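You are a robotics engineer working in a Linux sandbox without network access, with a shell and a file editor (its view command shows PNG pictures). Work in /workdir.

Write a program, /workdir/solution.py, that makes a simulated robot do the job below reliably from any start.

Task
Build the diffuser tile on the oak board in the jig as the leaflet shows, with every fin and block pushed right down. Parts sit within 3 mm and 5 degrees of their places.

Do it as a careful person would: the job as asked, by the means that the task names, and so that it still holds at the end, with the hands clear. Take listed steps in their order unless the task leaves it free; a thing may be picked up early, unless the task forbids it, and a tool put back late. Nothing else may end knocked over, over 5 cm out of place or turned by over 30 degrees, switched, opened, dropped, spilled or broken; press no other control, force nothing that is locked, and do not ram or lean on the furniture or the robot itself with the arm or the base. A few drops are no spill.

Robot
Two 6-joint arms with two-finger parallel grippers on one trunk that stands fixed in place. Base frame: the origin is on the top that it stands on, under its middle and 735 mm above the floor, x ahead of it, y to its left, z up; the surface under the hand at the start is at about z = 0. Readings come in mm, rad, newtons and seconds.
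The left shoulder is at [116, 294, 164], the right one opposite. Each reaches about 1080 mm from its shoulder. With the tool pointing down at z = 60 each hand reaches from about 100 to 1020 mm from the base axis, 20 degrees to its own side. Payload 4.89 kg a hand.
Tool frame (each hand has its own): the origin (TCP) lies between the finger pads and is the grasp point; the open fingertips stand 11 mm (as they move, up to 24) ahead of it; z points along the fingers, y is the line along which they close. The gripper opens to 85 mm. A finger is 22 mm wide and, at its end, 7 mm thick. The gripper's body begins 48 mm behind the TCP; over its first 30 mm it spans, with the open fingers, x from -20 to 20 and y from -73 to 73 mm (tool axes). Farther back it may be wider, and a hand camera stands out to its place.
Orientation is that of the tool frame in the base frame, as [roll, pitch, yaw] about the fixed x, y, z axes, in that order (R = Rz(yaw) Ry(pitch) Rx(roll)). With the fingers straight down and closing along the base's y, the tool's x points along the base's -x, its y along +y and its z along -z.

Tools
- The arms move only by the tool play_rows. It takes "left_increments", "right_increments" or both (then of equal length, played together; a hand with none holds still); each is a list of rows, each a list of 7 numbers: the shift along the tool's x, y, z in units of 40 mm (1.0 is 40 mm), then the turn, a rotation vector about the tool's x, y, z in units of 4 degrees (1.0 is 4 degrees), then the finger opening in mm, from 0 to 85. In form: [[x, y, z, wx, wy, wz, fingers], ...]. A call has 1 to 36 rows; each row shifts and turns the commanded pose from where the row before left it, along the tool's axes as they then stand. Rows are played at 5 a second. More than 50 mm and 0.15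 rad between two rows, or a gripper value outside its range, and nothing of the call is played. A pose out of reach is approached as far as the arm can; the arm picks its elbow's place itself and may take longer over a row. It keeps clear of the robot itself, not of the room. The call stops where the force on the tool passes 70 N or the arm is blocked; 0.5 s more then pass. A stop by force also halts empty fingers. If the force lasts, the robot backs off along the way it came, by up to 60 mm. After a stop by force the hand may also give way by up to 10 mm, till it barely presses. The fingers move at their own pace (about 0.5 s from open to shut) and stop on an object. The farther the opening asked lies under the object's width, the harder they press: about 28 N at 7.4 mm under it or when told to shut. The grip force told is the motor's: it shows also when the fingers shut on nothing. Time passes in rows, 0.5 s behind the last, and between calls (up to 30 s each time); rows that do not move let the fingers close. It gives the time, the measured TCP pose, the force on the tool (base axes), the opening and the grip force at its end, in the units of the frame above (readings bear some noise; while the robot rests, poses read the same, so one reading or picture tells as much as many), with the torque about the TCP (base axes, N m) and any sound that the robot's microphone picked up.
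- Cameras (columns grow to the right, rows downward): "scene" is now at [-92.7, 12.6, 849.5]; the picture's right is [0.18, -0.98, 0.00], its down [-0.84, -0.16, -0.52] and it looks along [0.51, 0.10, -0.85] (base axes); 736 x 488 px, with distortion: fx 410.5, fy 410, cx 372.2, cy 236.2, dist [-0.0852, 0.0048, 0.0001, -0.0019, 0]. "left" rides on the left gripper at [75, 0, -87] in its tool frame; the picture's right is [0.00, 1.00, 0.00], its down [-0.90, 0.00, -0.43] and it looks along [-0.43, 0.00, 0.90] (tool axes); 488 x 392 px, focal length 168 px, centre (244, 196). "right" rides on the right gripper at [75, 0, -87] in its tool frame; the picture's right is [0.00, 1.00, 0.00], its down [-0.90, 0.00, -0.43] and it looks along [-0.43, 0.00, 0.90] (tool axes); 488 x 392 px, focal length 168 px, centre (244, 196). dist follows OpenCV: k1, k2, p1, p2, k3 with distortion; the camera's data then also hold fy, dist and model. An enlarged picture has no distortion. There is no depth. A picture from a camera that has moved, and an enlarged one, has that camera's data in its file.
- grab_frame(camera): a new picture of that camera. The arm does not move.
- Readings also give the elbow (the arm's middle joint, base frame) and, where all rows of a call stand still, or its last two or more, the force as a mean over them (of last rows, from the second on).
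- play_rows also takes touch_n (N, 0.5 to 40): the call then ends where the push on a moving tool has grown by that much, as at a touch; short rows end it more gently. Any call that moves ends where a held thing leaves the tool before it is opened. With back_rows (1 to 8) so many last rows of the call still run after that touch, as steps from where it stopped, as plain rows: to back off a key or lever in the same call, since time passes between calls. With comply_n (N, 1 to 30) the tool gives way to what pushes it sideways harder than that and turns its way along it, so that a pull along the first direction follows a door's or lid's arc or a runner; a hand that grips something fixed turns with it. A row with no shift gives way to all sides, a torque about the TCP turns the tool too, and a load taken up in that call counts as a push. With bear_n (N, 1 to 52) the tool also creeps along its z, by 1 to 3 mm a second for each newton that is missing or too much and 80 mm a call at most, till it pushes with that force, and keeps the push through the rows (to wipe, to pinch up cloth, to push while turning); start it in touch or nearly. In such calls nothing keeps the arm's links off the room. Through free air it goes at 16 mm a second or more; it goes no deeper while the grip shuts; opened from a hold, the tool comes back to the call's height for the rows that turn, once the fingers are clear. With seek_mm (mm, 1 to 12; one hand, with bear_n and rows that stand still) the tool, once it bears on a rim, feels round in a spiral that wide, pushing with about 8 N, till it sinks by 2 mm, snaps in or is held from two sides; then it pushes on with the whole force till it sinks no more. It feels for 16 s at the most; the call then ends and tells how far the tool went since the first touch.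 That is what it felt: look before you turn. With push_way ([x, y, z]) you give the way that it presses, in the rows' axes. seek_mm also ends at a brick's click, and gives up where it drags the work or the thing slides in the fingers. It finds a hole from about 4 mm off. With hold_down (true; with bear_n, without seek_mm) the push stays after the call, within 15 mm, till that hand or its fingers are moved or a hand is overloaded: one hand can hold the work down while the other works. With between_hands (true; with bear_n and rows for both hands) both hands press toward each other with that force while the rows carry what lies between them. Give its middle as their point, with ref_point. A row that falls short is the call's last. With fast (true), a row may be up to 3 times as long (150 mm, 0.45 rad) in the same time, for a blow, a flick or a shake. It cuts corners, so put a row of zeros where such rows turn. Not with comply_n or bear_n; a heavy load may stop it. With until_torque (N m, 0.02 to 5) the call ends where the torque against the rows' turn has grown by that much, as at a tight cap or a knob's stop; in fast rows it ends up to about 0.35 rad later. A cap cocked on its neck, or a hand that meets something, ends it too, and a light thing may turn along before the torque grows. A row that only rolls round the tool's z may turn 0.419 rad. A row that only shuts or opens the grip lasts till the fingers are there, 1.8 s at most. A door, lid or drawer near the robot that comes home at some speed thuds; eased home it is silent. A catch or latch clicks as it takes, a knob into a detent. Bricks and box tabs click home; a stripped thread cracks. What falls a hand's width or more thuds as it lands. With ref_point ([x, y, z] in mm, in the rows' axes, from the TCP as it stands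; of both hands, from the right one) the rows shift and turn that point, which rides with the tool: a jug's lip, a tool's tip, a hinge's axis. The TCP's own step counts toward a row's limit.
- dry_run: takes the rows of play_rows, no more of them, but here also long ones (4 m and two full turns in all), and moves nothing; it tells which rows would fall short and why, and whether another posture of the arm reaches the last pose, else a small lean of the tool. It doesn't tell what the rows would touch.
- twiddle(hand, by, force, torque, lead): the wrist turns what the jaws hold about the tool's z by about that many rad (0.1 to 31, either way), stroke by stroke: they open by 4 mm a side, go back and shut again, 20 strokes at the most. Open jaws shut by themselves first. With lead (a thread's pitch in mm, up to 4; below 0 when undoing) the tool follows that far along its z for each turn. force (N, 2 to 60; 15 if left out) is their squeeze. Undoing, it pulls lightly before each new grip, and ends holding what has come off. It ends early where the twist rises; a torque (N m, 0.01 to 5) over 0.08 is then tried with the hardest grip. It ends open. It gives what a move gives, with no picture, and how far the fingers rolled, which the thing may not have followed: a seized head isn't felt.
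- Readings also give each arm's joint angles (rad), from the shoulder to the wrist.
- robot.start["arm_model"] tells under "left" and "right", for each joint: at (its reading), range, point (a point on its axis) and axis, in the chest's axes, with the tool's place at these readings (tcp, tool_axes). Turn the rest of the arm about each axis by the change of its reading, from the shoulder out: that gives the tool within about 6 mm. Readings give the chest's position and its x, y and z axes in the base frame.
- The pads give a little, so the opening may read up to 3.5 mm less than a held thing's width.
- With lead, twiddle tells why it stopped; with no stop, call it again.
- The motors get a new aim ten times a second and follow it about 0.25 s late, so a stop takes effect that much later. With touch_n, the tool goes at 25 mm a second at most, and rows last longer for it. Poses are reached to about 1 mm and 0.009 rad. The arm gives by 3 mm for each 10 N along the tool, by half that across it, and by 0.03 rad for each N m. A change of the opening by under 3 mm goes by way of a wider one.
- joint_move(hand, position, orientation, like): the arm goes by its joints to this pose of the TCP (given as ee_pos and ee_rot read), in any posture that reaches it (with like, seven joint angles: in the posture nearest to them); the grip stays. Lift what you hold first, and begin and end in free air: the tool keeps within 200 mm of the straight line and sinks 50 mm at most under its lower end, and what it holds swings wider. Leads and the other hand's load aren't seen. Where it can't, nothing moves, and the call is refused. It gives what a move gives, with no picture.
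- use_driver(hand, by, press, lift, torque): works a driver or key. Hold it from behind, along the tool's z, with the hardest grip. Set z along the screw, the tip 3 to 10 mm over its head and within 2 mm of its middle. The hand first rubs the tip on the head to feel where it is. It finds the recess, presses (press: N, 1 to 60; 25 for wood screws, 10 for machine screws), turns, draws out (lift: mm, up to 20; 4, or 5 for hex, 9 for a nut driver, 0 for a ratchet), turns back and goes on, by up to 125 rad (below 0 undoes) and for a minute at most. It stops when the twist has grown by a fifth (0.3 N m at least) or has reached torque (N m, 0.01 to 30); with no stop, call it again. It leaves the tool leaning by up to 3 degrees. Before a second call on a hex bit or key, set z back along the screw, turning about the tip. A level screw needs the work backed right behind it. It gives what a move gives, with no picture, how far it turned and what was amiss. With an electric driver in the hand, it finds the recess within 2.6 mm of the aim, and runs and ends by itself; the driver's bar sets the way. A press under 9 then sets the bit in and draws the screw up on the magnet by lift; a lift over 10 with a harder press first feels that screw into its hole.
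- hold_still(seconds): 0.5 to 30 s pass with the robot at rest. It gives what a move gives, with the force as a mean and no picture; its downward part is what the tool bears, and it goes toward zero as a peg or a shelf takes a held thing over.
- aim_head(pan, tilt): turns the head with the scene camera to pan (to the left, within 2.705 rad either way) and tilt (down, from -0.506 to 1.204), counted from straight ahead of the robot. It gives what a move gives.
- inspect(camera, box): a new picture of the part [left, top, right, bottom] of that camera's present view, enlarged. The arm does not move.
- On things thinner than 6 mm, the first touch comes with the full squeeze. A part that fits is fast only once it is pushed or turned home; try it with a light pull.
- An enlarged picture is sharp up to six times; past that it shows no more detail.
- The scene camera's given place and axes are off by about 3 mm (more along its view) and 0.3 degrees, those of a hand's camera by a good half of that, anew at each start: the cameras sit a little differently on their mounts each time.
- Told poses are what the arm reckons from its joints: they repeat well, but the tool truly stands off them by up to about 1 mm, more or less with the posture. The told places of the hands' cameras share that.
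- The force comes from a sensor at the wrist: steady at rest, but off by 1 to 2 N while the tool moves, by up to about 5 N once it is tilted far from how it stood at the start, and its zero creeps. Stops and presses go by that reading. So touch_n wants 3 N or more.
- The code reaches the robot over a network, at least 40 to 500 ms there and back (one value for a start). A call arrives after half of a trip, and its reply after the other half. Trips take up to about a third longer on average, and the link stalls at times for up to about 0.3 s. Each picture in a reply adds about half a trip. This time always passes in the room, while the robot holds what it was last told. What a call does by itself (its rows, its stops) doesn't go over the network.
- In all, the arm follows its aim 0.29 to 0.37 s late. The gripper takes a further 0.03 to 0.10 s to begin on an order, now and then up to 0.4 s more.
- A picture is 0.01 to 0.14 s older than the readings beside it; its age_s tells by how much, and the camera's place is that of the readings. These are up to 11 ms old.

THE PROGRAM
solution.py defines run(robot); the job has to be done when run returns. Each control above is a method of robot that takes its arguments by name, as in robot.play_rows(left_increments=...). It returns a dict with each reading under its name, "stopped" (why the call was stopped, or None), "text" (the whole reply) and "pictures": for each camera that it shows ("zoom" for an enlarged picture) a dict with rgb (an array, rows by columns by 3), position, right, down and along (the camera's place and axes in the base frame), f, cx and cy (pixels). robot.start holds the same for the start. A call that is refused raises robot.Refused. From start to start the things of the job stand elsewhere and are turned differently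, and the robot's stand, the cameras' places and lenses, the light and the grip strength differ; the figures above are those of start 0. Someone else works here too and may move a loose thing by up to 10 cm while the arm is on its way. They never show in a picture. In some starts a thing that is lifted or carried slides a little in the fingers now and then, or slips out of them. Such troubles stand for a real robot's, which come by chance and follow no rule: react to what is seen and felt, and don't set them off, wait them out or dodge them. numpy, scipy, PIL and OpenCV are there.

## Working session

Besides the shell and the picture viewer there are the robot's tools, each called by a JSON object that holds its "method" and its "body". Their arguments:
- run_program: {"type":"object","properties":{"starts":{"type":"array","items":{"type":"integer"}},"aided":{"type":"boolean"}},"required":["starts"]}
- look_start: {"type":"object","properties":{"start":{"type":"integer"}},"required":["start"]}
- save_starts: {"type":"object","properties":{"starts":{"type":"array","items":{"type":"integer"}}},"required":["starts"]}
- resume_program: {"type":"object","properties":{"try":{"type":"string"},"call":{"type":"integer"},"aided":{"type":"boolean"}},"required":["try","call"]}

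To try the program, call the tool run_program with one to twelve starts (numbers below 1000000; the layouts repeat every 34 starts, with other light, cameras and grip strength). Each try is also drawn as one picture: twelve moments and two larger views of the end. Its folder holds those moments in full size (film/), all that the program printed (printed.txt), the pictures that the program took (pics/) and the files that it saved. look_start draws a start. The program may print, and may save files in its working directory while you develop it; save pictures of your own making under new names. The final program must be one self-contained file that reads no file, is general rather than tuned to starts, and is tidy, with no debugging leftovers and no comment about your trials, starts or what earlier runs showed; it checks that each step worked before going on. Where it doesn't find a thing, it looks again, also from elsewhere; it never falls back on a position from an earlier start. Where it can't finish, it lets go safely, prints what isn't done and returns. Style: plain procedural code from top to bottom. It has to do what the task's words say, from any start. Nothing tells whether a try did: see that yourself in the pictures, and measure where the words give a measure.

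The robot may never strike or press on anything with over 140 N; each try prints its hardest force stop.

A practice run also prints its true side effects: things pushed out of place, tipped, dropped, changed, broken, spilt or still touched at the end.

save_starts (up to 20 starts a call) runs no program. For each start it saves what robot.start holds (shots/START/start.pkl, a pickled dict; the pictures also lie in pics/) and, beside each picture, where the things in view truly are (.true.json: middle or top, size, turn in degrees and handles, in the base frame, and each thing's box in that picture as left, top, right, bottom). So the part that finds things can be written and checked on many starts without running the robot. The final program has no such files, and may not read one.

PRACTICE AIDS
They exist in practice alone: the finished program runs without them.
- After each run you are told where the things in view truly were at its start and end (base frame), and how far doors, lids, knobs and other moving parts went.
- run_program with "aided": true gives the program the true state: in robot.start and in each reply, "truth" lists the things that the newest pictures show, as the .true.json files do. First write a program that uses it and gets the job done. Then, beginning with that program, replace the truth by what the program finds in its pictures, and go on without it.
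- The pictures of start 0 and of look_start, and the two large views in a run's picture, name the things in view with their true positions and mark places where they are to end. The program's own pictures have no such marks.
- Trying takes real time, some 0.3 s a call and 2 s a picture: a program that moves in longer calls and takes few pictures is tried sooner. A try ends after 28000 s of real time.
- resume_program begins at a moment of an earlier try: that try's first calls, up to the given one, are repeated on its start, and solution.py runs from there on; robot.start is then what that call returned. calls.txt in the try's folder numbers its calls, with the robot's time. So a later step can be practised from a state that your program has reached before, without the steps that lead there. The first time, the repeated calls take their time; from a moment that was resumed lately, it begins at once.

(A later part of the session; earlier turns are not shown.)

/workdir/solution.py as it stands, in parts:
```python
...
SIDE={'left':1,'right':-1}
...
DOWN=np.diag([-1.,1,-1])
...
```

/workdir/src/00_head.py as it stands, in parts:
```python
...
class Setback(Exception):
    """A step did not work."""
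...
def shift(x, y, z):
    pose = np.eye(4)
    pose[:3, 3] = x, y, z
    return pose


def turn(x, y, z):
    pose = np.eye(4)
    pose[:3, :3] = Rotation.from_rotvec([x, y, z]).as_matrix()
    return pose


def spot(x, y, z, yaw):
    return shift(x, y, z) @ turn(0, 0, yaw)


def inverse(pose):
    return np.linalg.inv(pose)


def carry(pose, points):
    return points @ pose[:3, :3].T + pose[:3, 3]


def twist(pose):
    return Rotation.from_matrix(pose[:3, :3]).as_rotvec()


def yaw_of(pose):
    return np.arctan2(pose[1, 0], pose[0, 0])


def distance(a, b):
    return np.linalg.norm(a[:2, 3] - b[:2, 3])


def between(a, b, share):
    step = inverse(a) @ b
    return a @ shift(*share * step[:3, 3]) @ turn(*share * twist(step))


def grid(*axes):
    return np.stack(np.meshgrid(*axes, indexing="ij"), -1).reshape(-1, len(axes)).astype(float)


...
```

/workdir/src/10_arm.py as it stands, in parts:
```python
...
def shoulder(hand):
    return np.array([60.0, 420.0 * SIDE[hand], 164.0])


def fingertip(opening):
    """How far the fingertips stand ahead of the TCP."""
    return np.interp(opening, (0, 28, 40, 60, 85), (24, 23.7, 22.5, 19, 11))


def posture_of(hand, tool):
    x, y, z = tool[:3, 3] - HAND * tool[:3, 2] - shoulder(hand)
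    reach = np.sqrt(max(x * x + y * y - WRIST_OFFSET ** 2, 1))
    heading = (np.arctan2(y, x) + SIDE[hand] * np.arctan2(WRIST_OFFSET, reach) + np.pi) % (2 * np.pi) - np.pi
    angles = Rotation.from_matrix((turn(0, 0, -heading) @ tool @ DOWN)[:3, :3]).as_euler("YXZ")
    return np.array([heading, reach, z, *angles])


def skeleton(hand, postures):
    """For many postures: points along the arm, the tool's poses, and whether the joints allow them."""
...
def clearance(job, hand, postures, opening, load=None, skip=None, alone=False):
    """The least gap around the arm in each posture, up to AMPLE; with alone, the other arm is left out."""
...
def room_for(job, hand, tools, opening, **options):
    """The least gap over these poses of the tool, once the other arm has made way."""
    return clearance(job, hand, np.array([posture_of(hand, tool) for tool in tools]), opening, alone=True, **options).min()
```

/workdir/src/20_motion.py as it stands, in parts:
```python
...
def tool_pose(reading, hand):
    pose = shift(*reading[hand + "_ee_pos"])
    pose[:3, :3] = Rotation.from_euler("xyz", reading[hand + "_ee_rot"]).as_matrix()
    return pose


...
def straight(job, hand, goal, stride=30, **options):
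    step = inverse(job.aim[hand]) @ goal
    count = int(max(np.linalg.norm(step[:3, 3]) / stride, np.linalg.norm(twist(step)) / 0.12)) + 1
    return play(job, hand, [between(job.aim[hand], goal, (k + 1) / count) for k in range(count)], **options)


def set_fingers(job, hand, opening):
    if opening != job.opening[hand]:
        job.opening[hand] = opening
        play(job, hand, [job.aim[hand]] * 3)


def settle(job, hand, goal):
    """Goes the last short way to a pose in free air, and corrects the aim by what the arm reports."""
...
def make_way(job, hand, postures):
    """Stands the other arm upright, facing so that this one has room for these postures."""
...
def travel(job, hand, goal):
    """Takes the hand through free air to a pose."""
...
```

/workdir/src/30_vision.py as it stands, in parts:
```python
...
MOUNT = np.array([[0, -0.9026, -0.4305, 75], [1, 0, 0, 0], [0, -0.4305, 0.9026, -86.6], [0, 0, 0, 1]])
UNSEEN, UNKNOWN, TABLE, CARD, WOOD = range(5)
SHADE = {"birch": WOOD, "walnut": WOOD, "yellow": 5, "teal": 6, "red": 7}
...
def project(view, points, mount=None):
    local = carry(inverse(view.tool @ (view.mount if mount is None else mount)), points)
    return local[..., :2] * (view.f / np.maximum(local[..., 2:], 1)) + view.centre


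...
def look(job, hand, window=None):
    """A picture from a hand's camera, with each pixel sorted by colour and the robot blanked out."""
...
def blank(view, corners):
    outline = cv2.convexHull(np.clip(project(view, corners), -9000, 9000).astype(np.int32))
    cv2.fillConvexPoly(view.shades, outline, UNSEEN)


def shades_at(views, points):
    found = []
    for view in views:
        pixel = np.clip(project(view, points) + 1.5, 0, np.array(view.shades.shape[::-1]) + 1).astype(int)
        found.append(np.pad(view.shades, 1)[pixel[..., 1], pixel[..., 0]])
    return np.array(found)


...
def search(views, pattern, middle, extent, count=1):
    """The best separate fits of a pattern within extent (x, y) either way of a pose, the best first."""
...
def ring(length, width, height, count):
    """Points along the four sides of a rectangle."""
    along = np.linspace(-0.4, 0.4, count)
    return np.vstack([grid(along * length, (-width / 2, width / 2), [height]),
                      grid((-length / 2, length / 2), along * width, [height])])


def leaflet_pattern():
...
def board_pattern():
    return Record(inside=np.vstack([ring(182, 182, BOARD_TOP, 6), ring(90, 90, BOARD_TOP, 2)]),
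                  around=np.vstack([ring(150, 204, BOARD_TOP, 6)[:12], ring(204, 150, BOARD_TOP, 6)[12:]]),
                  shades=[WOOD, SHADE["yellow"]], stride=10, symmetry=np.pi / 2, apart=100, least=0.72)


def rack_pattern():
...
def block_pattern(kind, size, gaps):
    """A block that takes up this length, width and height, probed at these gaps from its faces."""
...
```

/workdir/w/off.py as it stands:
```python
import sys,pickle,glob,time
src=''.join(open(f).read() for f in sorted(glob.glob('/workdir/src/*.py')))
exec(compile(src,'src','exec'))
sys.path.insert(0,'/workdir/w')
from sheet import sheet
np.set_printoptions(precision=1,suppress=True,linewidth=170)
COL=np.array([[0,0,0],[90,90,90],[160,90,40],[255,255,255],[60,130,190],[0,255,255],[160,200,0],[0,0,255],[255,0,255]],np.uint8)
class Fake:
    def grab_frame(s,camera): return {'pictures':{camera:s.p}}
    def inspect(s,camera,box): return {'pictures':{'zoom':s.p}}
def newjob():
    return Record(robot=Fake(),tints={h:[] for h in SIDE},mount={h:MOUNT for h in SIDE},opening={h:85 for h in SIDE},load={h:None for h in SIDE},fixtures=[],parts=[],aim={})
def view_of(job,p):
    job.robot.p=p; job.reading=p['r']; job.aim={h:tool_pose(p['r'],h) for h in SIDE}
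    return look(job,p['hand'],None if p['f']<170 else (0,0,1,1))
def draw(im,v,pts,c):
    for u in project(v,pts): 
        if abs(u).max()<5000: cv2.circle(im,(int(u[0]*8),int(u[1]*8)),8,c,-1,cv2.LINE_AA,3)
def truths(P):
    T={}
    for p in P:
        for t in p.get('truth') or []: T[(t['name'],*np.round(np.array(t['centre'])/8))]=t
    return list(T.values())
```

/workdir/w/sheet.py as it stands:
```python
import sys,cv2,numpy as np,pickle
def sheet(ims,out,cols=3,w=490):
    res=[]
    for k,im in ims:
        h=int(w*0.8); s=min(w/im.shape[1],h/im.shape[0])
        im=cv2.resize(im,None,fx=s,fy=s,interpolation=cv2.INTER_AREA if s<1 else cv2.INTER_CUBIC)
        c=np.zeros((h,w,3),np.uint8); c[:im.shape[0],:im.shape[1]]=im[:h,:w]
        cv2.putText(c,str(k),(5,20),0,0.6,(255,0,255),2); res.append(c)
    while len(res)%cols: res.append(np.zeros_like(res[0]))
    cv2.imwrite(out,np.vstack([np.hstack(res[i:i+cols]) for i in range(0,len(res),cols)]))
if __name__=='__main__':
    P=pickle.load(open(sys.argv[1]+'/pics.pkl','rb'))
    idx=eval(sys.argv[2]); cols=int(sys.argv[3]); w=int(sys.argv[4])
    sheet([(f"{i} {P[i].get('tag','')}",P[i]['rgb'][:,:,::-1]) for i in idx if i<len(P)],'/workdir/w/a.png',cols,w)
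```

```bash
cd /workdir && cat >> src/30_vision.py <<'E'
def fin_pattern(kind):
    """A fin that stands in its rack or on the table, told by its ends."""
    top = SIZE[kind][2] + RACK_FLOOR
    ends = np.array([-82, -80, -77, -64, 64, 77, 80, 82])
    inside = np.vstack([grid(ends, (-2, -1, 1, 2), [top]), grid(np.linspace(-50, 50, 6), [0], [top])])
    around = np.vstack([grid(ends, (-6, -4, 4, 6), [top]), grid((-90, -87, -85, 85, 87, 90), (-1.5, 0, 1.5), [top])])
    return Record(inside=inside, around=around, shades=[WOOD, SHADE["yellow"], SHADE["red"]], stride=4, symmetry=np.pi,
                  apart=20, least=0.55)


def outline(corners, spacing):
    """Points along a chain of corners, each paired with one just ahead of it."""
    pairs = []
    for a, b in zip(np.array(corners, float), np.array(corners[1:], float)):
        count = max(3, round(np.linalg.norm(b - a) / spacing))
        pairs += [(a + (b - a) * share, a + (b - a) * (share + 0.01)) for share in np.arange(1, count + 1) / (count + 1)]
    return np.array(pairs)


def nearest_edges(view, pairs, reach, signed):
    """For pairs of pixels along edges: the sharpest step across each, its normal, and whether it is a clear one."""
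    along = pairs[:, 1] - pairs[:, 0]
    along /= np.linalg.norm(along, axis=1, keepdims=True)
    normal = along[:, ::-1] * (-1, 1)
    offsets = np.arange(-reach - 1, reach + 1.1, 0.5)
    pixels = (pairs[:, :1] + normal[:, None] * offsets[:, None]).astype(np.float32)
    picture = cv2.GaussianBlur(view.rgb.astype(np.float32), (0, 0), 1.0)
    profile = np.mean([cv2.remap(picture, pixels + np.float32(aside * along[:, None]), None, cv2.INTER_LINEAR,
                                 borderMode=cv2.BORDER_REPLICATE) for aside in (-2, 0, 2)], 0)
    steps = profile[:, 2:] - profile[:, :-2]
    steps = steps.mean(2) if signed else np.linalg.norm(steps, axis=2) / np.sqrt(3)
    best = np.clip(steps.argmax(1), 1, steps.shape[1] - 2)
    before, peak, after = (steps[np.arange(len(best)), best + k] for k in (-1, 0, 1))
    offset = offsets[best + 1] + 0.25 * (before - after) / np.minimum(before - 2 * peak + after, -1e-6)
    inside = ((pairs[:, 0] > reach + 3) & (pairs[:, 0] < np.array(picture.shape[1::-1]) - reach - 3)).all(1)
    return pairs[:, 0] + normal * offset[:, None], normal, inside & (peak > 1.5) & (peak >= before) & (peak >= after)


def fit_edges(views, pixels_of, numbers, stiffness, reaches, signed):
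    """Adjusts numbers till the edges pixels_of(view, numbers) lie on the pictures' own; also gives how many then do."""
    expected = numbers.copy()

    def misses(trial):
        return [((pixels_of(view, trial)[:, 0] - found) * normal).sum(1) * clear
                for view, (found, normal, clear) in zip(views, edges)]

    for reach in reaches:
        edges = [nearest_edges(view, pixels_of(view, numbers), reach, signed) for view in views]
        numbers = least_squares(lambda trial: np.concatenate([*misses(trial), (trial - expected) * stiffness]),
                                numbers, loss="soft_l1", f_scale=reach / 6).x
    return numbers, np.mean([(np.abs(miss) < 1) & clear for miss, (_, _, clear) in zip(misses(numbers), edges)])


E
cat > src/40_survey.py <<'E'
# ---------------------------------------------------------------- finding things

SURVEY_HEIGHT, CLOSE_WINDOW = 480, (114, 50, 374, 259)
LANES = (np.arange(4) - 1.5) * PITCH


def new_part(kind, pose):
    return Record(kind=kind, pose=pose, corners=box(*SIZE[kind]), seen_from=None)


def without(things, thing):
    return [other for other in things if other is not thing]


def hide_leaflets(job, views):
    for view, leaflet in itertools.product(views, job.leaflets):
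        blank(view, carry(leaflet, LEAFLET))


def look_around(job):
    """Raises both hands where they stand and looks all round from there."""
    for hand in SIDE:
        straight(job, hand, shift(0, 0, max(SURVEY_HEIGHT - job.aim[hand][2, 3], 0)) @ job.aim[hand])
    views = []
    for hand in SIDE:
        stand = posture_of(hand, job.aim[hand])
        for roll in (2.9, 1.5, 0, -1.5):
            travel(job, hand, skeleton(hand, np.r_[stand[:5], roll][None])[1][0])
            views.append(look(job, hand))
    return views


def go(job, hand, goal, also=()):
    """Travels to a pose once the other arm is out of the way of it and of the poses in also."""
    ends = np.array([posture_of(hand, tool) for tool in (job.aim[hand], goal, *also)])
    make_way(job, hand, np.vstack([leg(ends[0], ends[1], 120), ends[1:]]))
    travel(job, hand, goal)


def look_at(job, point, favourite, height=400):
    """A wide picture of a point on the table, from as nearly above it as a hand gets; None if neither does."""
    options = []
    for hand in SIDE:
        now = posture_of(hand, job.aim[hand])
        postures = grid(np.arange(-1.9, 2, 0.15), np.arange(270, 740, 75), [height + HAND - 164], [0], [0], (-1.5, 0, 1.5))
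        tools = skeleton(hand, postures)[1]
        x, y, z = (inverse(tools @ MOUNT) @ np.r_[point, 1]).T[:3]
        cost = (np.linalg.norm((tools @ MOUNT)[:, :2, 3] - point[:2], axis=1) + 250 * (hand != favourite)
                + 15 * np.abs(postures[:, 5] - now[5]))
        framed = np.flatnonzero((np.abs(x) < 0.9 * z) & (y < -0.15 * z) & (y > -0.9 * z))
        framed = framed[np.argsort(cost[framed])][:60]
        if len(framed):
            options += [(cost[k], hand, tools[k]) for k in framed[clearance(job, hand, postures[framed], 85, alone=True) > 20]]
    for _, hand, tool in sorted(options, key=lambda option: option[0])[:4]:
        try:
            go(job, hand, tool)
        except Setback:
            continue
        return look(job, hand)
    return None


def find_fixtures(job, views):
    """Finds the leaflets, the board and the racks with their fins; returns whether all of them are there."""
    table = shift(520, 0, 0), (680, 850)
    job.leaflets = [fit.pose for fit in search(views, leaflet_pattern(), *table, 2)]
    job.fixtures = [Record(pose=pose, corners=(LEAFLET[:, None] + 12 * WAYS).reshape(-1, 3)) for pose in job.leaflets]
    boards = search(views, board_pattern(), *table)
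    if not boards or not job.leaflets:
        return False
    behind = np.mean(job.leaflets, 0)[:3, 3] - boards[0].pose[:3, 3]
    job.board = max((boards[0].pose @ turn(0, 0, k * np.pi / 2) for k in range(4)), key=lambda pose: pose[:3, 1] @ behind)
    racks = [fit.pose for fit in search(views, rack_pattern(), job.board, (450, 350), 2)]
    job.fixtures += [Record(pose=job.board, corners=box(222, 222, BOARD_TOP))]
    job.fixtures += [Record(pose=pose, corners=box(124, 128, 20)) for pose in racks]
    lanes = (np.arange(4) - 1.5) * RACK_PITCH
    racks.sort(key=lambda pose: -brightness(views, carry(pose, grid(np.linspace(-60, 60, 9), lanes, (30, 40)))))
    job.parts = [new_part(kind, pose @ shift(0, y, RACK_FLOOR)) for kind, pose in zip(FINS, racks) for y in lanes]
    return len(job.leaflets) == len(racks) == 2


def brightness(views, points):
    levels = []
    for view in views:
        pixels = project(view, points[shades_at([view], points)[0] == WOOD]).round().astype(int)
        levels += list(view.rgb[pixels[:, 1], pixels[:, 0], 1])
    return np.median(levels or [0])


def find_blocks(job, views, middle, extent, gaps):
    """Brings what is known of the loose blocks up to date with what these pictures show around a pose."""
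    for kind in BLOCKS:
        fits = search(views, block_pattern(kind, SIZE[kind], gaps), middle, extent, 6)
        fits = [fit for fit in fits if fit.score > 0.45 and in_work_area(job, fit.pose)]
        old = [part for part in job.parts if part.kind == kind]
        for part in old:
            bare = (shades_at(views, carry(part.pose, ring(24, 24, SIZE[kind][2] / 2, 2))) == TABLE).any(0).mean() > 0.6
            if bare or any(distance(part.pose, fit.pose) < 36 for fit in fits):
                job.parts = without(job.parts, part)
        job.parts += [new_part(kind, fit.pose) for fit in fits[:3]]


def in_work_area(job, pose):
    """Whether a place lies in front of the leaflets' backs, and off the board."""
    x, y, _ = (inverse(job.board) @ pose)[:3, 3]
    return y < 300 and max(abs(x), abs(y)) > 100


def survey(job):
    views = look_around(job)
    found = find_fixtures(job, views)
    for point in grid((500, 300, 700), (0, 250, -250), [0]):
        if not found:
            views += filter(None, [look_at(job, point, "left", SURVEY_HEIGHT)])
            found = find_fixtures(job, views)
    if not found:
        raise Setback("the board, the racks and the leaflets were not all found")
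    favourite = "left" if job.board[1, 3] > -60 else "right"
    for x in (-400, 0, 400):
        views += filter(None, [look_at(job, carry(job.board, np.array([x, -20, 0])), favourite)])
    if not find_fixtures(job, views):
        raise Setback("the board, the racks and the leaflets were not all found")
    hide_leaflets(job, views)
    job.views = views
    find_blocks(job, views, job.board, (780, 480), (4, 7))


def calibrate(job, hand):
    """Fits the board's place and the camera's mount together, to the grooves as seen from all round."""
    above = job.board @ shift(0, 0, 140) @ DOWN
    tools = [above @ turn(0, 0, k * np.pi / 4) for k in range(8)]
    tools = sorted((tool for tool in tools if room_for(job, hand, [tool], 85) > 10), key=lambda tool: posture_of(hand, tool)[5])
    views = []
    for tool in [tools[k] for k in np.linspace(0, len(tools) - 1, min(4, len(tools))).round().astype(int)]:
        go(job, hand, tool)
        views.append(look(job, hand, CLOSE_WINDOW))
    grooves = np.vstack([outline([(x, y + side, BOARD_TOP) for x, side in ((-84, -3.45), (84, -3.45), (84, 3.45), (-84, 3.45),
                                                                           (-84, -3.45))], 11) for y in LANES])

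    def poses(numbers):
        return job.board @ spot(*numbers[:3], numbers[3] / 100), MOUNT @ shift(*numbers[4:7]) @ turn(*numbers[7:] / 200)

    def pixels_of(view, numbers):
        board, mount = poses(numbers)
        return project(view, carry(board, grooves), mount)

    numbers, share = fit_edges(views, pixels_of, np.zeros(10), np.r_[0, 0, 0.5, 0, [0.2] * 6], (16, 12, 8, 5, 3, 3), True)
    if len(views) < 3 or share < 0.5:
        raise Setback("the grooves were not made out")
    job.board, job.mount[hand] = poses(numbers)
    set_fingers(job, hand, 0)
    middle = job.board @ shift(0, 0, BOARD_TOP)
    job.board[2, 3] += np.clip(press(job, hand, middle, 10), -2, 2)
    straight(job, hand, raised(job.aim[hand], 80))


E
cat > src/50_job.py <<'E'
# ---------------------------------------------------------------- taking and placing

HOVER = 80
LOAD_WINDOW = {True: (138, 55, 350, 225), False: (150, 120, 338, 271)}


def raised(pose, by):
    return shift(0, 0, by) @ pose


def grip_on(kind, pitch=0):
    """The tool's pose in the frame of a part that it holds by the top, closing along the part's y."""
    _, width, height = SIZE[kind]
    return shift(0, 0, height - (20 if kind in FINS else 13)) @ turn(0, pitch, 0) @ DOWN @ shift(0, 0, -fingertip(width))


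def alike_poses(part):
    """The poses in which the part fills the same space as it does now."""
    if part.kind in FINS:
        return [part.pose, part.pose @ turn(0, 0, np.pi)]
    over = shift(0, 0, SIZE[part.kind][2]) @ turn(np.pi, 0, 0)
    return [part.pose @ flip @ turn(0, 0, k * np.pi / 2) for flip in (np.eye(4), over) for k in range(4)]


def grasp_plans(job, hand, part, pitches=(0,), skews=(0,)):
    """The ways in which a hand can take a part, each with what it costs."""
    plans, now = [], posture_of(hand, job.aim[hand])
    for pose, pitch, skew in itertools.product(alike_poses(part), pitches, skews):
        grip = grip_on(part.kind, pitch)
        tool = shift(*pose[:3, 3]) @ turn(0, 0, skew) @ shift(*-pose[:3, 3]) @ pose @ grip
        if tool[2, 2] < -0.3 and abs(tool[2, 1]) < 0.3:
            plans.append(Record(hand=hand, part=part, grip=grip, tool=tool, cost=60 * abs(pitch) + 200 * abs(skew)))
    if not plans:
        return []
    postures = np.array([[posture_of(hand, raised(plan.tool, rise)) for rise in (0, HOVER / 2, HOVER)] for plan in plans])
    openings = (28, 20) if part.kind in FINS else (70, 62) if any(skews) else (62, 50)
    gaps = [clearance(job, hand, postures.reshape(-1, 6), opening, skip=part, alone=True).reshape(-1, 3) for opening in openings]
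    for plan, ends, wide, narrow in zip(plans, postures, *gaps):
        plan.opening, gap = (openings[0], wide) if wide.min() > 3 else (openings[1], narrow)
        plan.gap = gap.min()
        plan.cost += (0.1 * distance(plan.tool, job.aim[hand]) + 6 * abs(ends[0, 5] - now[5]) + 15 * (wide.min() <= 3)
                      - 3 * min(gap.min(), 8) - min(gap[2], 25))
    return sorted((plan for plan in plans if plan.gap > 1), key=lambda plan: plan.cost)


def resting_place(job, hand, part, grip):
    """The tool's pose that stands a part on a free spot from which the building hand can take it; or None."""
    length, width, _ = SIZE[part.kind]
    places = carry(job.board, grid(np.arange(-480, 481, 30), np.arange(-330, 121, 30), [0]))
    free = (shades_at(job.views, places[:, None] + ring(90, 90, 0, 3)) == TABLE).any(0).all(1)
    room = np.full(len(places), 80.0 if part.kind in BLOCKS else 110.0)
    for thing in job.fixtures + without(job.parts, part):
        local = carry(inverse(thing.pose), places + (0, 0, 10))
        room = np.minimum(room, (local @ WAYS.T - (thing.corners @ WAYS.T).max(0)).max(1))
    cost = np.linalg.norm(places - between(job.board, part.pose, 0.4)[:3, 3], axis=1) - 10 * room
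    before = part.pose
    for k in np.argsort(cost):
        if free[k] and room[k] > np.hypot(length, width) / 2 + 10:
            poses = [spot(*places[k, :2], 0, yaw_of(job.aim[hand]) + np.pi + turned * np.pi / 6)
                     for turned in sorted(range(-5, 7), key=abs)]
            gaps = clearance(job, hand, np.array([posture_of(hand, raised(pose @ grip, rise)) for pose in poses
                                                  for rise in (0, HOVER)]), width + 16, skip=part, alone=True).reshape(-1, 2)
            for pose, (low, high) in zip(poses, gaps):
                part.pose = pose
                reachable = low > 2 and high > 15 and grasp_plans(job, job.builder, part)
                part.pose = before
                if reachable:
                    return pose @ grip
    return None


def choose_grasp(job, kind):
    """A straight grasp by the building hand if there is one, else any that can bring a part within its reach."""
    parts = [part for part in job.parts if part.kind == kind]
    plans = [plan for part in parts for plan in grasp_plans(job, job.builder, part) if plan.tool[2, 2] < -0.95]
    if plans:
        return Record(**vars(min(plans, key=lambda plan: plan.cost)), rest=None)
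    pitches = np.radians([0, 15, -15, 30, -30, 45, -45, 53, -53, 60, -60, 67, -67]) if kind in BLOCKS else (0,)
    skews = np.radians([0, 8, -8, 16, -16, 24, -24]) if kind in BLOCKS else (0,)
    plans = [plan for part in parts for hand in SIDE for plan in grasp_plans(job, hand, part, pitches, skews)]
    for plan in sorted(plans, key=lambda plan: plan.cost)[:8]:
        plan.rest = resting_place(job, plan.hand, plan.part, plan.grip)
        if plan.rest is not None:
            return plan
    return None


def look_closely(job, hand, part):
    """Looks at a part from above it, and brings its place and those of the blocks around it up to date."""
    view = look(job, hand, CLOSE_WINDOW)
    hide_leaflets(job, [view])
    job.parts = without(job.parts, part)
    find_blocks(job, [view], part.pose, (132, 132), (1.5, 4))
    if part.kind in FINS:
        fits = search([view], fin_pattern(part.kind), part.pose, (16, 12))
        job.parts += [new_part(part.kind, raised(fit.pose, part.pose[2, 3])) for fit in fits]
    for other in job.parts:
        if other.kind == part.kind and distance(other.pose, part.pose) < 25:
            other.seen_from = job.aim[hand]


def look_for(job, kind):
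    """Goes over the table from place to place till a part of this kind shows that a hand can take."""
    for _ in range(6):
        job.searches += 1
        x, y = grid((-60, -220), (0, -300, 300, -550, 550))[job.searches % 10][::-1]
        hand = job.builder if job.searches // 10 % 2 == 0 else OTHER[job.builder]
        view = look_at(job, carry(job.board, np.array([x, y, 0])), hand, 330)
        if view:
            hide_leaflets(job, [view])
            find_blocks(job, [view], job.board @ shift(x, y, 0), (330, 330), (3, 6))
            if choose_grasp(job, kind):
                return


def grasp(job, plan):
    hand, part = plan.hand, plan.part
    part.seen_from = None
    set_fingers(job, hand, plan.opening)
    settle(job, hand, raised(plan.tool, HOVER))
    if straight(job, hand, plan.tool, 5, touch_n=8):
        raise Setback("the fingers met something on the way down")
    set_fingers(job, hand, 0)
    if abs(job.reading[hand + "_width"] - SIZE[part.kind][1] + 0.75) > 3:
        raise Setback(f"the fingers did not close on the {part.kind} part")
    job.load[hand] = Record(part=part, pose=inverse(plan.grip))
    straight(job, hand, raised(plan.tool, 24), 8)
    straight(job, hand, raised(plan.tool, HOVER), 20)


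def let_go(job, hand, spare):
    part = job.load[hand].part
    part.pose = job.aim[hand] @ job.load[hand].pose
    job.load[hand] = None
    set_fingers(job, hand, SIZE[part.kind][1] + spare)


def set_down(job, hand, rest):
    """Stands what the hand holds on the table."""
    part = job.load[hand].part
    go(job, hand, raised(rest, HOVER), [rest])
    straight(job, hand, raised(rest, 25), 20)
    straight(job, hand, raised(rest, -6), 3, touch_n=5)
    let_go(job, hand, 16)
    part.pose = spot(*part.pose[:2, 3], 0, yaw_of(part.pose))
    straight(job, hand, raised(rest, HOVER), 20)


def take(job, kind):
    """Ends with the building hand holding a part of this kind by its top."""
    for _ in range(14):
        plan = choose_grasp(job, kind)
        if plan is None:
            look_for(job, kind)
            continue
        hover = raised(plan.tool, HOVER)
        step = inverse(job.aim[plan.hand]) @ hover
        if plan.part.seen_from is not job.aim[plan.hand] or np.linalg.norm(step[:3, 3]) > 25 or np.linalg.norm(twist(step)) > 0.5:
            set_fingers(job, plan.hand, max(plan.opening, 50))
            go(job, plan.hand, hover, [plan.tool])
            look_closely(job, plan.hand, plan.part)
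            continue
        grasp(job, plan)
        if plan.rest is None:
            return
        set_down(job, plan.hand, plan.rest)
    raise Setback(f"no {kind} part could be taken")


def held_edges(kind):
    """The edges of a held part that the hand's camera sees."""
    x, y, z = np.array(SIZE[kind]) * (0.5, 0.5, 1)
    if kind in FINS:
        chains = [[(-x, -y, z), (-x, y, z)]] + [[(a, side, z), (b, side, z)] for side in (-y, y) for a, b in ((-x, -76), (-65, -29))]
        return np.vstack([outline(chain, 2.0 if k else 0.5) for k, chain in enumerate(chains)])
    chains = [[(-x, y, z), (-x, y, 0), (-x, -y, 0), (-x, -y, z), (-x, y, z)], [(x, -y, z), (x, y, z)]]
    return np.vstack([outline(chain, 4) for chain in chains])


def measure_load(job, hand):
    """Finds how the part lies between the fingers."""
    load = job.load[hand]
    view = look(job, hand, LOAD_WINDOW[load.part.kind in FINS])
    edges = held_edges(load.part.kind)

    def pose_of(numbers):
        return shift(*numbers[:3]) @ shift(0, 0, 16) @ turn(0, numbers[3] / 60, 0) @ shift(0, 0, -16) @ load.pose

    def pixels_of(view, numbers):
        return project(view, carry(view.tool @ pose_of(numbers), edges))

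    numbers, share = fit_edges([view], pixels_of, np.zeros(4), np.array([0.1, 1, 1.5, 1.5]), (12, 8, 5, 3), False)
    load.pose = pose_of(numbers * (1, 0, 1, 1))
    return numbers, share


def push(job, hand, goal, force):
    """Goes down to a pose, and on after each touch for as long as that gains ground; gives what is left to go."""
    for _ in range(5):
        before = job.aim[hand][2, 3]
        if not straight(job, hand, raised(job.aim[hand], goal[2, 3] - before), 3, touch_n=force):
            break
        if before - job.aim[hand][2, 3] < 0.6 or job.aim[hand][2, 3] - goal[2, 3] < 3.5:
            break
    return tool_pose(job.reading, hand)[2, 3] - goal[2, 3]


def press(job, hand, top, force):
    """Presses with the shut fingertips on a point; gives how far above it they came to rest."""
    point = spot(*top[:3, 3], yaw_of(job.aim[hand]) + np.pi) @ DOWN @ shift(0, 0, -fingertip(0))
    straight(job, hand, shift(*(point - job.aim[hand])[:2, 3], 0) @ job.aim[hand])
    straight(job, hand, raised(point, min(job.aim[hand][2, 3] - point[2, 3], 24)))
    return push(job, hand, raised(point, -3), force) - 3


def seat_poses(job, hand, step):
    """The step's seat as the part may be turned in it, the handiest first; those without room are left out."""
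    options = []
    for seat in (job.board @ step.seat, job.board @ step.seat @ turn(0, 0, np.pi)):
        tool = seat @ grip_on(step.kind)
        tool = raised(tool, max(LATTICE_TOP + 24 - tool[2, 3], 0) + 12)
        gap = room_for(job, hand, [tool, raised(tool, HOVER)], 0, skip=job.load[hand] and job.load[hand].part)
        swing = abs(posture_of(hand, tool)[5] - posture_of(hand, job.aim[hand])[5])
        if gap > 2:
            options.append((4 * swing - 2 * min(gap, 12), seat))
    return [seat for _, seat in sorted(options, key=lambda option: option[0])]


def insert(job, step):
    """Sets the held part into its seat and lets go of it."""
    hand = job.builder
    seats = seat_poses(job, hand, step)
    if not seats:
        raise Setback("the seat is out of reach")
    seat, load = seats[0], job.load[hand]
    rim = (BOARD_TOP if step.kind == "birch" else LATTICE_TOP) - step.seat[2, 3]
    hover = raised(seat @ grip_on(step.kind), 96 - step.seat[2, 3])
    go(job, hand, hover, [raised(hover, -40)])
    for x, y in ((0, 0), (0, 0), (2, 0), (-2, 0), (0, 2), (0, -2)):
        measure_load(job, hand)
        home = seat @ shift(x, y, 0) @ inverse(load.pose)
        tips = carry(home, grid((-11, 11), [0], [fingertip(SIZE[step.kind][1])]))[:, 2].min() - job.board[2, 3]
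        short = max(LATTICE_TOP + 1.5 - tips, 0) if step.kind in BLOCKS else 0
        settle(job, hand, raised(home, rim + 8))
        left = push(job, hand, raised(home, short or -2), 12)
        if left < (2 if short else 3.5):
            let_go(job, hand, 18 if step.kind in FINS else 10)
            return
        straight(job, hand, raised(job.aim[hand], hover[2, 3] - job.aim[hand][2, 3]), 10)
    raise Setback(f"the {step.name} does not go in")


def press_home(job, step):
    """Presses the part right down with the fingertips, and checks by their height that it is."""
    hand, height = job.builder, SIZE[step.kind][2]
    top = job.board @ step.seat @ shift(0, 0, height)
    clear = raised(job.aim[hand], max(top[2, 3] + 32 - job.aim[hand][2, 3], 8))
    straight(job, hand, clear, 15)
    set_fingers(job, hand, 0)
    errors = []
    for x in (-PITCH, PITCH) if step.kind in FINS else (0,):
        errors.append(press(job, hand, top @ shift(x, 0, 0), 12))
        if errors[-1] > 1.5:
            errors[-1] = press(job, hand, top @ shift(x, 0, 0), 25)
        straight(job, hand, raised(job.aim[hand], clear[2, 3] - job.aim[hand][2, 3]), 15)
    straight(job, hand, raised(job.aim[hand], 130 - job.aim[hand][2, 3]))
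    if np.abs(errors).max() > 1.8:
        raise Setback(f"the {step.name} is not right down")
    return errors


def recover(job):
    """Frees the hands after a setback: what one still holds is stood on the table, and both are lifted."""
    for hand in SIDE:
        load = job.load[hand]
        if load and job.reading[hand + "_width"] < SIZE[load.part.kind][1] - 4:
            load.part.pose = job.aim[hand] @ load.pose
            load.part.pose = spot(*load.part.pose[:2, 3], RACK_FLOOR * (load.part.kind in FINS), yaw_of(load.part.pose))
            job.load[hand] = load = None
        if not load and job.reading[hand + "_width"] > 3 and job.opening[hand] == 0:
            set_fingers(job, hand, min(job.reading[hand + "_width"] + 12, 85))
        straight(job, hand, raised(job.aim[hand], max(150 - job.aim[hand][2, 3], 0)), 15)
        rest = load and resting_place(job, hand, load.part, inverse(load.pose))
        if rest is not None:
            set_down(job, hand, rest)


def build_steps():
    steps = [Record(kind="birch", name=f"birch fin {k + 1}", seat=shift(0, -y, BOARD_TOP - GROOVE_DEPTH)) for k, y in enumerate(LANES)]
    steps += [Record(kind="walnut", name=f"walnut fin {k + 1}", seat=spot(x, 0, BOARD_TOP, np.pi / 2)) for k, x in enumerate(LANES)]
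    for (row, kinds), y in zip(ROWS.items(), (PITCH, 0, -PITCH)):
        steps += [Record(kind=kind, name=f"{kind} block of the {row} row",
                         seat=spot((kinds.index(kind) - 1) * PITCH, y, BOARD_TOP, np.pi / 2)) for kind in BLOCKS]
    return steps


def choose_builder(job, steps):
    def merit(hand):
        seats = sum(bool(seat_poses(job, hand, step)) for step in steps)
        return 10 * seats + sum((3 if part.kind in FINS else 1) * bool(grasp_plans(job, hand, part)) for part in job.parts)

    return max(SIDE, key=lambda hand: merit(hand) - np.linalg.norm(job.board[:3, 3] - shoulder(hand)) / 1000)


def do_step(job, step):
    for _ in range(6):
        try:
            take(job, step.kind)
            part = job.load[job.builder].part
            insert(job, step)
            press_home(job, step)
        except Setback as setback:
            print(f"{step.name}: {setback}")
            recover(job)
        else:
            job.parts = without(job.parts, part)
            job.fixtures.append(new_part(step.kind, job.board @ step.seat))
            return
    raise Setback(f"gave up on the {step.name}")


def run(robot):
    job = Record(robot=robot, reading=robot.start, aim={hand: tool_pose(robot.start, hand) for hand in SIDE},
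                 opening=dict.fromkeys(SIDE, 85), load=dict.fromkeys(SIDE), mount=dict.fromkeys(SIDE, MOUNT),
                 tints={hand: [] for hand in SIDE}, leaflets=[], fixtures=[], parts=[], searches=0)
    steps = build_steps()
    try:
        survey(job)
        job.builder = choose_builder(job, steps)
        calibrate(job, job.builder)
        while steps:
            do_step(job, steps[0])
            steps.pop(0)
        print("The tile is built.")
    except (Setback, robot.Refused) as setback:
        print(f"Stopped: {setback}. Not done: {', '.join(step.name for step in steps)}.")
    for hand in SIDE:
        straight(job, hand, raised(job.aim[hand], max(200 - job.aim[hand][2, 3], 0)))
E
cat > w/dev.py <<'E'


# ======== development logger ========
import pickle, traceback, time
np.set_printoptions(precision=1, suppress=True, linewidth=200)
LOG, PICS = [], []
def log(job, *a):
    LOG.append(f"[{job.robot.n:3d} {job.reading['time']:6.1f}] " + ' '.join(str(x) for x in a))
class Spy:
    def __init__(s, robot): s.robot = robot; s.start = robot.start; s.Refused = robot.Refused; s.n = 0; s.truth = None; s.pic = None
    def __getattr__(s, name):
        def call(**kw):
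            s.n += 1; r = getattr(s.robot, name)(**kw); s.truth = r.get('truth', s.truth)
            if r.get('pictures'): s.pic = list(r['pictures'].values())[-1]
            return r
        return call
def xyy(T): return f"({T[0,3]:.1f},{T[1,3]:.1f},{T[2,3]:.1f},{np.degrees(yaw_of(T)):.1f})"
def true_of(job, kind, p):
    c = [t for t in job.robot.truth or [] if kind in t['name']]
    return min(c, key=lambda t: np.linalg.norm(np.array(t['centre']) - p)) if c else None
def held_truth(job, hand):
    load = job.load[hand]
    if not load: return ''
    T = tool_pose(job.reading, hand); k = load.part.kind
    c = carry(T @ load.pose, np.array([0, 0, SIZE[k][2] / 2])); t = true_of(job, k, c)
    return '' if not t else f"true-held {(np.array(t['centre']) - c) @ T[:3,:3]} tilt {t.get('tilt')} z{t['foot_top_z']}"
def wrap(name, after):
    f = globals()[name]
    def g(job, *a, **kw):
        try: r = f(job, *a, **kw)
        except Setback as e:
            if not hasattr(e, 'told'): e.told = 1; log(job, 'SETBACK in', name, e, [ (h, xyy(job.aim[h]), job.reading[h + '_width']) for h in SIDE if job.aim[h][2,3] < 500])
            raise
        m = after(job, r, *a, **kw)
        if m: log(job, name, m)
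        return r
    globals()[name] = g
def _look(job, r, hand, window=None):
    PICS.append(dict(job.robot.pic, rgb=cv2.imencode('.jpg', r.rgb[:, :, ::-1], [1, 96])[1], hand=hand, n=job.robot.n, window=window, mount=job.mount[hand], truth=job.robot.truth, tint=np.median(job.tints[hand] or [np.ones(3)], 0),
        load=job.load[hand] and (job.load[hand].part.kind, job.load[hand].pose), r={k: v for k, v in job.reading.items() if k not in ('pictures', 'text', 'truth', 'arm_model')}))
def parts_report(job, parts):
    o = []
    for p in parts:
        c = carry(p.pose, np.array([0, 0, SIZE[p.kind][2] / 2])); t = true_of(job, p.kind, c); q = 180 if p.kind in FINS else 90
        o.append(p.kind[0] + xyy(p.pose) + (f" err{c - t['centre']} {(np.degrees(yaw_of(p.pose)) - t['yaw'] + q / 2) % q - q / 2:.0f}" if t else ''))
    return ' | '.join(o)
wrap('look', _look)
wrap('play', lambda job, r, hand, tools, **kw: (f"{hand[0]} {xyy(job.aim[hand])} {'touch' if r else ''} {held_truth(job, hand)}" if job.load[hand] and job.robot.truth else None))
wrap('survey', lambda job, r: f"board {xyy(job.board)} leaf {[xyy(l) for l in job.leaflets]} " + ' '.join(p.kind[0] + xyy(p.pose) for p in job.parts[::4][:2] + job.parts[8:]))
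wrap('calibrate', lambda job, r, hand: f"{hand} board {xyy(job.board)} mount {job.mount[hand][:3,3]}")
wrap('look_closely', lambda job, r, hand, part: f"#{len(PICS)-1} {hand[0]} " + (parts_report(job, [p for p in job.parts if p.seen_from is job.aim[hand]]) or 'NOT SEEN ' + part.kind))
wrap('look_for', lambda job, r, kind: f"#{len(PICS)-1} {kind} " + parts_report(job, [p for p in job.parts if p.kind == kind]))
wrap('grasp', lambda job, r, plan: f"{plan.hand[0]} {plan.part.kind} {xyy(plan.tool)} tilt {np.degrees(np.arccos(min(1,-plan.tool[2,2]))):.0f} open {plan.opening} gap {plan.gap:.0f} w {job.reading[plan.hand + '_width']} {'RELAY' if plan.rest is not None else ''}")
wrap('measure_load', lambda job, r, hand: f"#{len(PICS)-1} {r} {held_truth(job, hand)}")
wrap('push', lambda job, r, hand, goal, force: f"left {r:.1f} f {np.array(job.reading[hand + '_ft_force'])}" if job.load[hand] else None)
wrap('press_home', lambda job, r, step: f"{step.name} {np.array(r)}")
for _n in ('insert', 'take', 'travel', 'set_down', 'recover'): wrap(_n, lambda *a, **k: None)
_run = run
def run(robot):
    spy = Spy(robot)
    try: _run(spy)
    except Exception: print(traceback.format_exc()[-900:])
    open('log.txt', 'w').write('\n'.join(LOG) + '\n'); pickle.dump(PICS, open('pics.pkl', 'wb'))
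    print('calls', spy.n, 'pics', len(PICS), LOG[-1][:12])
E
cat > w/build.sh <<'E'
cd /workdir; cat src/*.py > solution.py; if [ "$1" = dev ]; then cat w/dev.py >> solution.py; fi; python3 -c "import solution" && wc -l solution.py
E
sh w/build.sh dev
```

```text
1092 solution.py
```

```bash
cd /workdir && grep -rhoi "touch[^,]*" runs/0{07,08,09,10}*/printed.txt | cut -c1-120 | sort | uniq -c | sort -rn | head -5; head -c 600 runs/010_start0/calls.txt; ls runs/010_start0
cat > w/t6.py <<'E'
from off import *
import json
class Kin:
    Refused=KeyError
    def __init__(s,r): s.r=dict(r); s.T={h:tool_pose(r,h) for h in SIDE}; s.rows=0
    def play_rows(s,**kw):
        for h in SIDE:
            for row in kw.get(h+'_increments',[]):
                row=np.array(row); assert np.linalg.norm(row[:3])*40<=50 and np.radians(np.linalg.norm(row[3:6])*4)<=0.15,row
                s.T[h]=s.T[h]@shift(*row[:3]*40)@turn(*np.radians(row[3:6]*4)); s.rows+=1
                assert skeleton(h,posture_of(h,s.T[h])[None])[2][0],('joint',h,posture_of(h,s.T[h]))
                s.r[h+'_width']=row[6] if row[6]>0 else s.w
            s.r[h+'_ee_pos']=s.T[h][:3,3].copy(); s.r[h+'_ee_rot']=Rotation.from_matrix(s.T[h][:3,:3]).as_euler('xyz')
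        s.r['stopped']=None
        return dict(s.r)
def look_closely(job,hand,part): part.seen_from=job.aim[hand]
def measure_load(job,hand): pass
def look_for(job,kind): raise Setback('no plan for '+kind+str([p.pose[:2,3].round() for p in job.parts if p.kind==kind]))
def press_home(job,step): straight(job,job.builder,raised(job.aim[job.builder],130-job.aim[job.builder][2,3]))
_g=grasp
def grasp(job,plan):
    if plan.rest is not None: print('   relay',plan.hand,plan.part.kind,plan.tool[:3,3].round(),'tilt',round(np.degrees(np.arccos(min(1,-plan.tool[2,2])))),'gap',round(plan.gap),'->',plan.rest[:2,3].round())
    _g(job,plan)
def simulate(job):
    steps=build_steps(); t0=time.time()
    job.builder=choose_builder(job,steps); print(' builder',job.builder,[sum(bool(seat_poses(job,h,st)) for st in steps) for h in SIDE])
    try:
        for st in steps:
            job.robot.w=SIZE[st.kind][1]; take(job,st.kind); part=job.load[job.builder].part; insert(job,st); press_home(job,st)
            job.parts=without(job.parts,part); job.fixtures.append(new_part(st.kind,job.board@st.seat))
    except Setback as e: print('   FAIL',st.name,e,{h:posture_of(h,job.aim[h]).round(2) for h in SIDE})
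    print('  rows',job.robot.rows,round(time.time()-t0,1))
if __name__=='__main__':
  for s in (34,37,38,43,55,59,61):
    P=[p for p in pickle.load(open(f'../runs/011_start{s}/pics.pkl','rb')) if p['hand']!='scene']
    job=newjob(); V=[view_of(job,p) for p in P]
    print(s,find_fixtures(job,V),[(p.kind,p.pose[:2,3].round()) for p in job.parts[::4]],round(np.degrees(yaw_of(job.board))))
    hide_leaflets(job,V); job.views=V; find_blocks(job,V,job.board,(780,480),(4,7))
    job.robot=Kin(job.reading); simulate(job)
E
cd w && python3 t6.py
```

```text
1 3.6 s play_rows
2 6.2 s play_rows
3 10.8 s play_rows
4 11.1 s inspect
5 14.8 s play_rows
6 15.1 s inspect
7 18.8 s play_rows
8 19.1 s inspect
9 22.8 s play_rows
10 23.1 s inspect
11 26.5 s play_rows
12 29.8 s play_rows
13 30.1 s inspect
14 32.0 s play_rows
15 32.4 s inspect
16 35.8 s play_rows
17 36.1 s inspect
18 38.4 s play_rows
19 38.7 s inspect
20 40.8 s play_rows
21 41.1 s grab_frame
22 41.5 s inspect
23 42.0 s inspect
24 42.4 s inspect
25 44.7 s play_rows
26 45.0 s inspect
27 45.4 s inspect
28 45.8 s inspect
29 46.3 s grab_frame
30 47.9 s hold_still
31 49.1 s play_rows
32 50.3 s play_rcalls.txt
film
film.png
pics
pics.pkl
printed.txt
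solution.py
34 True [('birch', array([773., 177.])), ('walnut', array([389., 215.]))] 180
 builder left [17, 17]Traceback (most recent call last):
  File "/workdir/w/t6.py", line 39, in <module>
    job.robot=Kin(job.reading); simulate(job)
                                ~~~~~~~~^^^^^
  File "/workdir/w/t6.py", line 29, in simulate
    job.robot.w=SIZE[st.kind][1]; take(job,st.kind); part=job.load[job.builder].part; insert(job,st); press_home(job,st)
                                  ~~~~^^^^^^^^^^^^^
  File "src", line 851, in take
  File "src", line 780, in look_closely
  File "src", line 360, in look
AttributeError: 'Kin' object has no attribute 'inspect'
```

```bash
cd /workdir && cat runs/0{07,08,09,10}*/printed.txt | cut -c1-150 | grep -iv "none" | sed -n '3,14p'; cd w; python3 - <<'E'
s=open('t6.py').read()
s=s.replace("def simulate(job):","import off\nfor f in (look_closely,measure_load,look_for,press_home,grasp): setattr(off,f.__name__,f)\ndef simulate(job):")
open('t6.py','w').write(s)
E
python3 t6.py
```

```text
t 10.8 err [0.14 0.01 0.  ] [ 0.2  -0.29 -0.39] F [-0.2, 0.2, 0.1] [-0.02, -0.02, 0.01] w 85.1 0.1 p [538.6, 73.6, 140.0]
t 14.8 err [0.13 0.15 0.1 ] [-0.09 -0.06  0.4 ] F [0.4, 0.3, 0.2] [-0.02, 0.06, -0.02] w 85.1 0.0 p [538.5, 73.7, 139.9]
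t 18.8 err [-0.23  0.2   0.  ] [ 0.09 -0.11 -0.02] F [-0.3, -0.1, 0.7] [0.0, -0.03, 0.01] w 85.1 0.2 p [538.5, 73.8, 140.0]
t 22.8 err [-0.12 -0.29 -0.3 ] [ 0.03 -0.11  0.02] F [0.1, -0.2, 0.1] [0.03, 0.01, 0.0] w 85.1 0.0 p [538.6, 73.8, 140.3]
calib [530.22  75.06  16.14  -0.13   0.24  -0.83   2.04  -0.27  -0.03   0.39] [0.18, 0.12, 0.15, 0.14]
[[0.9999991800469555, 0.0012805879182574988, 0.0, 530.2234270576341], [-0.0012805879182574988, 0.9999991800469555, -0.0, 75.06499542556244], [-0.0, 0.
t 26.5 err [0.33 0.14 0.  ] [0.21 0.23 0.14] F [-0.4, -0.5, 0.3] [0.08, -0.04, -0.01] w 85.1 0.0 p [537.7, 72.8, 140.0]
t 29.8 err [ 0.66  0.9  -0.4 ] [ 0.21  0.23 -0.18] F [-0.4, -0.4, 0.1] [0.07, -0.06, -0.02] w 85.1 0.0 p [770.8, 177.1, 150.4]
t 32.0 err [-0.35 -0.5   0.1 ] [-0.32 -0.29 -0.18] F [0.0, -0.1, 0.3] [0.02, 0.01, 0.0] w 28.4 0.0 p [771.1, 175.4, 109.9]
t 35.8 err [-0.    0.45  0.  ] [-0.03 -0.    0.1 ] F [0.4, -0.2, 0.9] [0.05, 0.05, 0.01] w 28.4 0.0 p [771.2, 176.4, 52.0]
t 38.4 err [ 0.   0.  -0.2] [-0. -0. -0.] F [-0.3, -0.6, 0.8] [0.09, -0.05, 0.0] w 5.9 27.0 p [771.2, 176.4, 52.2]
t 40.8 err [ 0.27  0.09 -0.1 ] [-0.03 -0.    0.1 ] F [0.1, -0.5, -0.5] [0.1, 0.01, -0.01] w 5.9 26.3 p [770.8, 176.2, 120.1]
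34 True [('birch', array([773., 177.])), ('walnut', array([389., 215.]))] 180
 builder left [17, 17]
   relay right yellow [138. 305.  36.] tilt 0 gap 19 -> [473. 286.]
   relay left yellow [939.  18.  35.] tilt 15 gap 2 -> [677. 288.]
   relay left teal [137. -21.  55.] tilt 0 gap 3 -> [322.  47.]
   relay left red [910.  97.  73.] tilt 15 gap 50 -> [681. 291.]
  rows 1625 11.2
37 True [('birch', array([375., 246.])), ('walnut', array([ 294., -230.]))] -90
 builder right [17, 17]
   relay left teal [ 143. -262.   56.] tilt 0 gap 39 -> [117. -88.]
   relay right red [ 271. -423.   73.] tilt 15 gap 13 -> [ 361. -332.]
   relay left yellow [ 216. -333.   36.] tilt 0 gap 19 -> [ 117. -118.]
   FAIL teal block of the front row no plan for teal[] {'left': array([ -1.2, 170. , 716. ,   0. ,   0. ,  -0. ]), 'right': array([  0.8, 440.4, 208. ,   0. ,   0. ,  -0.8])}
  rows 1534 12.4
38 True [('birch', array([301., 260.])), ('walnut', array([ 314., -121.]))] -90
 builder right [17, 17]
   relay left teal [ 153. -295.   56.] tilt 0 gap 34 -> [117. -88.]
   relay left red [304. 497.  73.] tilt 0 gap 42 -> [387. 243.]
   relay left yellow [ 198. -446.   36.] tilt 0 gap 19 -> [ 147. -148.]
   FAIL yellow block of the front row no free way {'left': array([ -1.2, 170. , 716. ,   0. ,   0. ,   0. ]), 'right': array([  0.8, 170. , 716. ,   0. ,   0. ,   0. ])}
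  rows 1566 14.6
43 True [('birch', array([363., 235.])), ('walnut', array([ 321., -124.]))] -90
 builder right [17, 17]
   relay left teal [ 107. -225.   55.] tilt 0 gap 39 -> [116. -62.]
   relay left yellow [ 191. -401.   36.] tilt 0 gap 18 -> [ 177. -152.]
   FAIL yellow block of the front row no free way {'left': array([ -1.1, 170. , 716. ,   0. ,   0. ,   0. ]), 'right': array([  1.3, 170. , 716. ,   0. ,   0. ,   0. ])}
  rows 1407 13.8
55 True [('birch', array([290., 341.])), ('walnut', array([233., -27.]))] -90
 builder right [17, 17]
   relay left yellow [322. 470.  36.] tilt 0 gap 19 -> [386. 311.]
   relay left yellow [413. 508.  36.] tilt 0 gap 19 -> [386. 311.]
   relay left yellow [ 226. -327.   36.] tilt 0 gap 10 -> [ 357. -169.]
   relay left teal [ 179. -213.   56.] tilt 0 gap 39 -> [116.  70.]
   relay left red [ 306. -322.   74.] tilt 0 gap 50 -> [ 357. -169.]
  rows 2017 17.5
59 True [('birch', array([ 261., -136.])), ('walnut', array([ 721., -272.]))] 0
 builder right [17, 17]
   relay left birch [ 241. -205.   56.] tilt 0 gap 7 -> [ 349. -384.]
   relay left birch [ 232. -240.   56.] tilt 0 gap 11 -> [ 349. -384.]
   FAIL yellow block of the middle row no plan for yellow[] {'left': array([ -1.1, 170. , 716. ,   0. ,   0. ,   0. ]), 'right': array([  0.3, 525.7, 208. ,  -0. ,   0. ,   1.2])}
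  rows 1118 4.7
61 True [('birch', array([801.,  92.])), ('walnut', array([370., 163.]))] 180
 builder left [17, 17]
   relay right yellow [186. 332.  36.] tilt 0 gap 19 -> [441. 285.]
   relay left yellow [932. 160.  35.] tilt 15 gap 17 -> [679. 289.]
   relay right red [ 98. 192.  74.] tilt 0 gap 32 -> [441. 285.]
   relay left yellow [932. -54.  29.] tilt 45 gap 5 -> [837.  28.]
   relay right teal [188. 158.  56.] tilt 0 gap 28 -> [441. 285.]
   relay left red [1031.  -23.   65.] tilt 53 gap 30 -> [705.  31.]
  rows 1937 20.9
```

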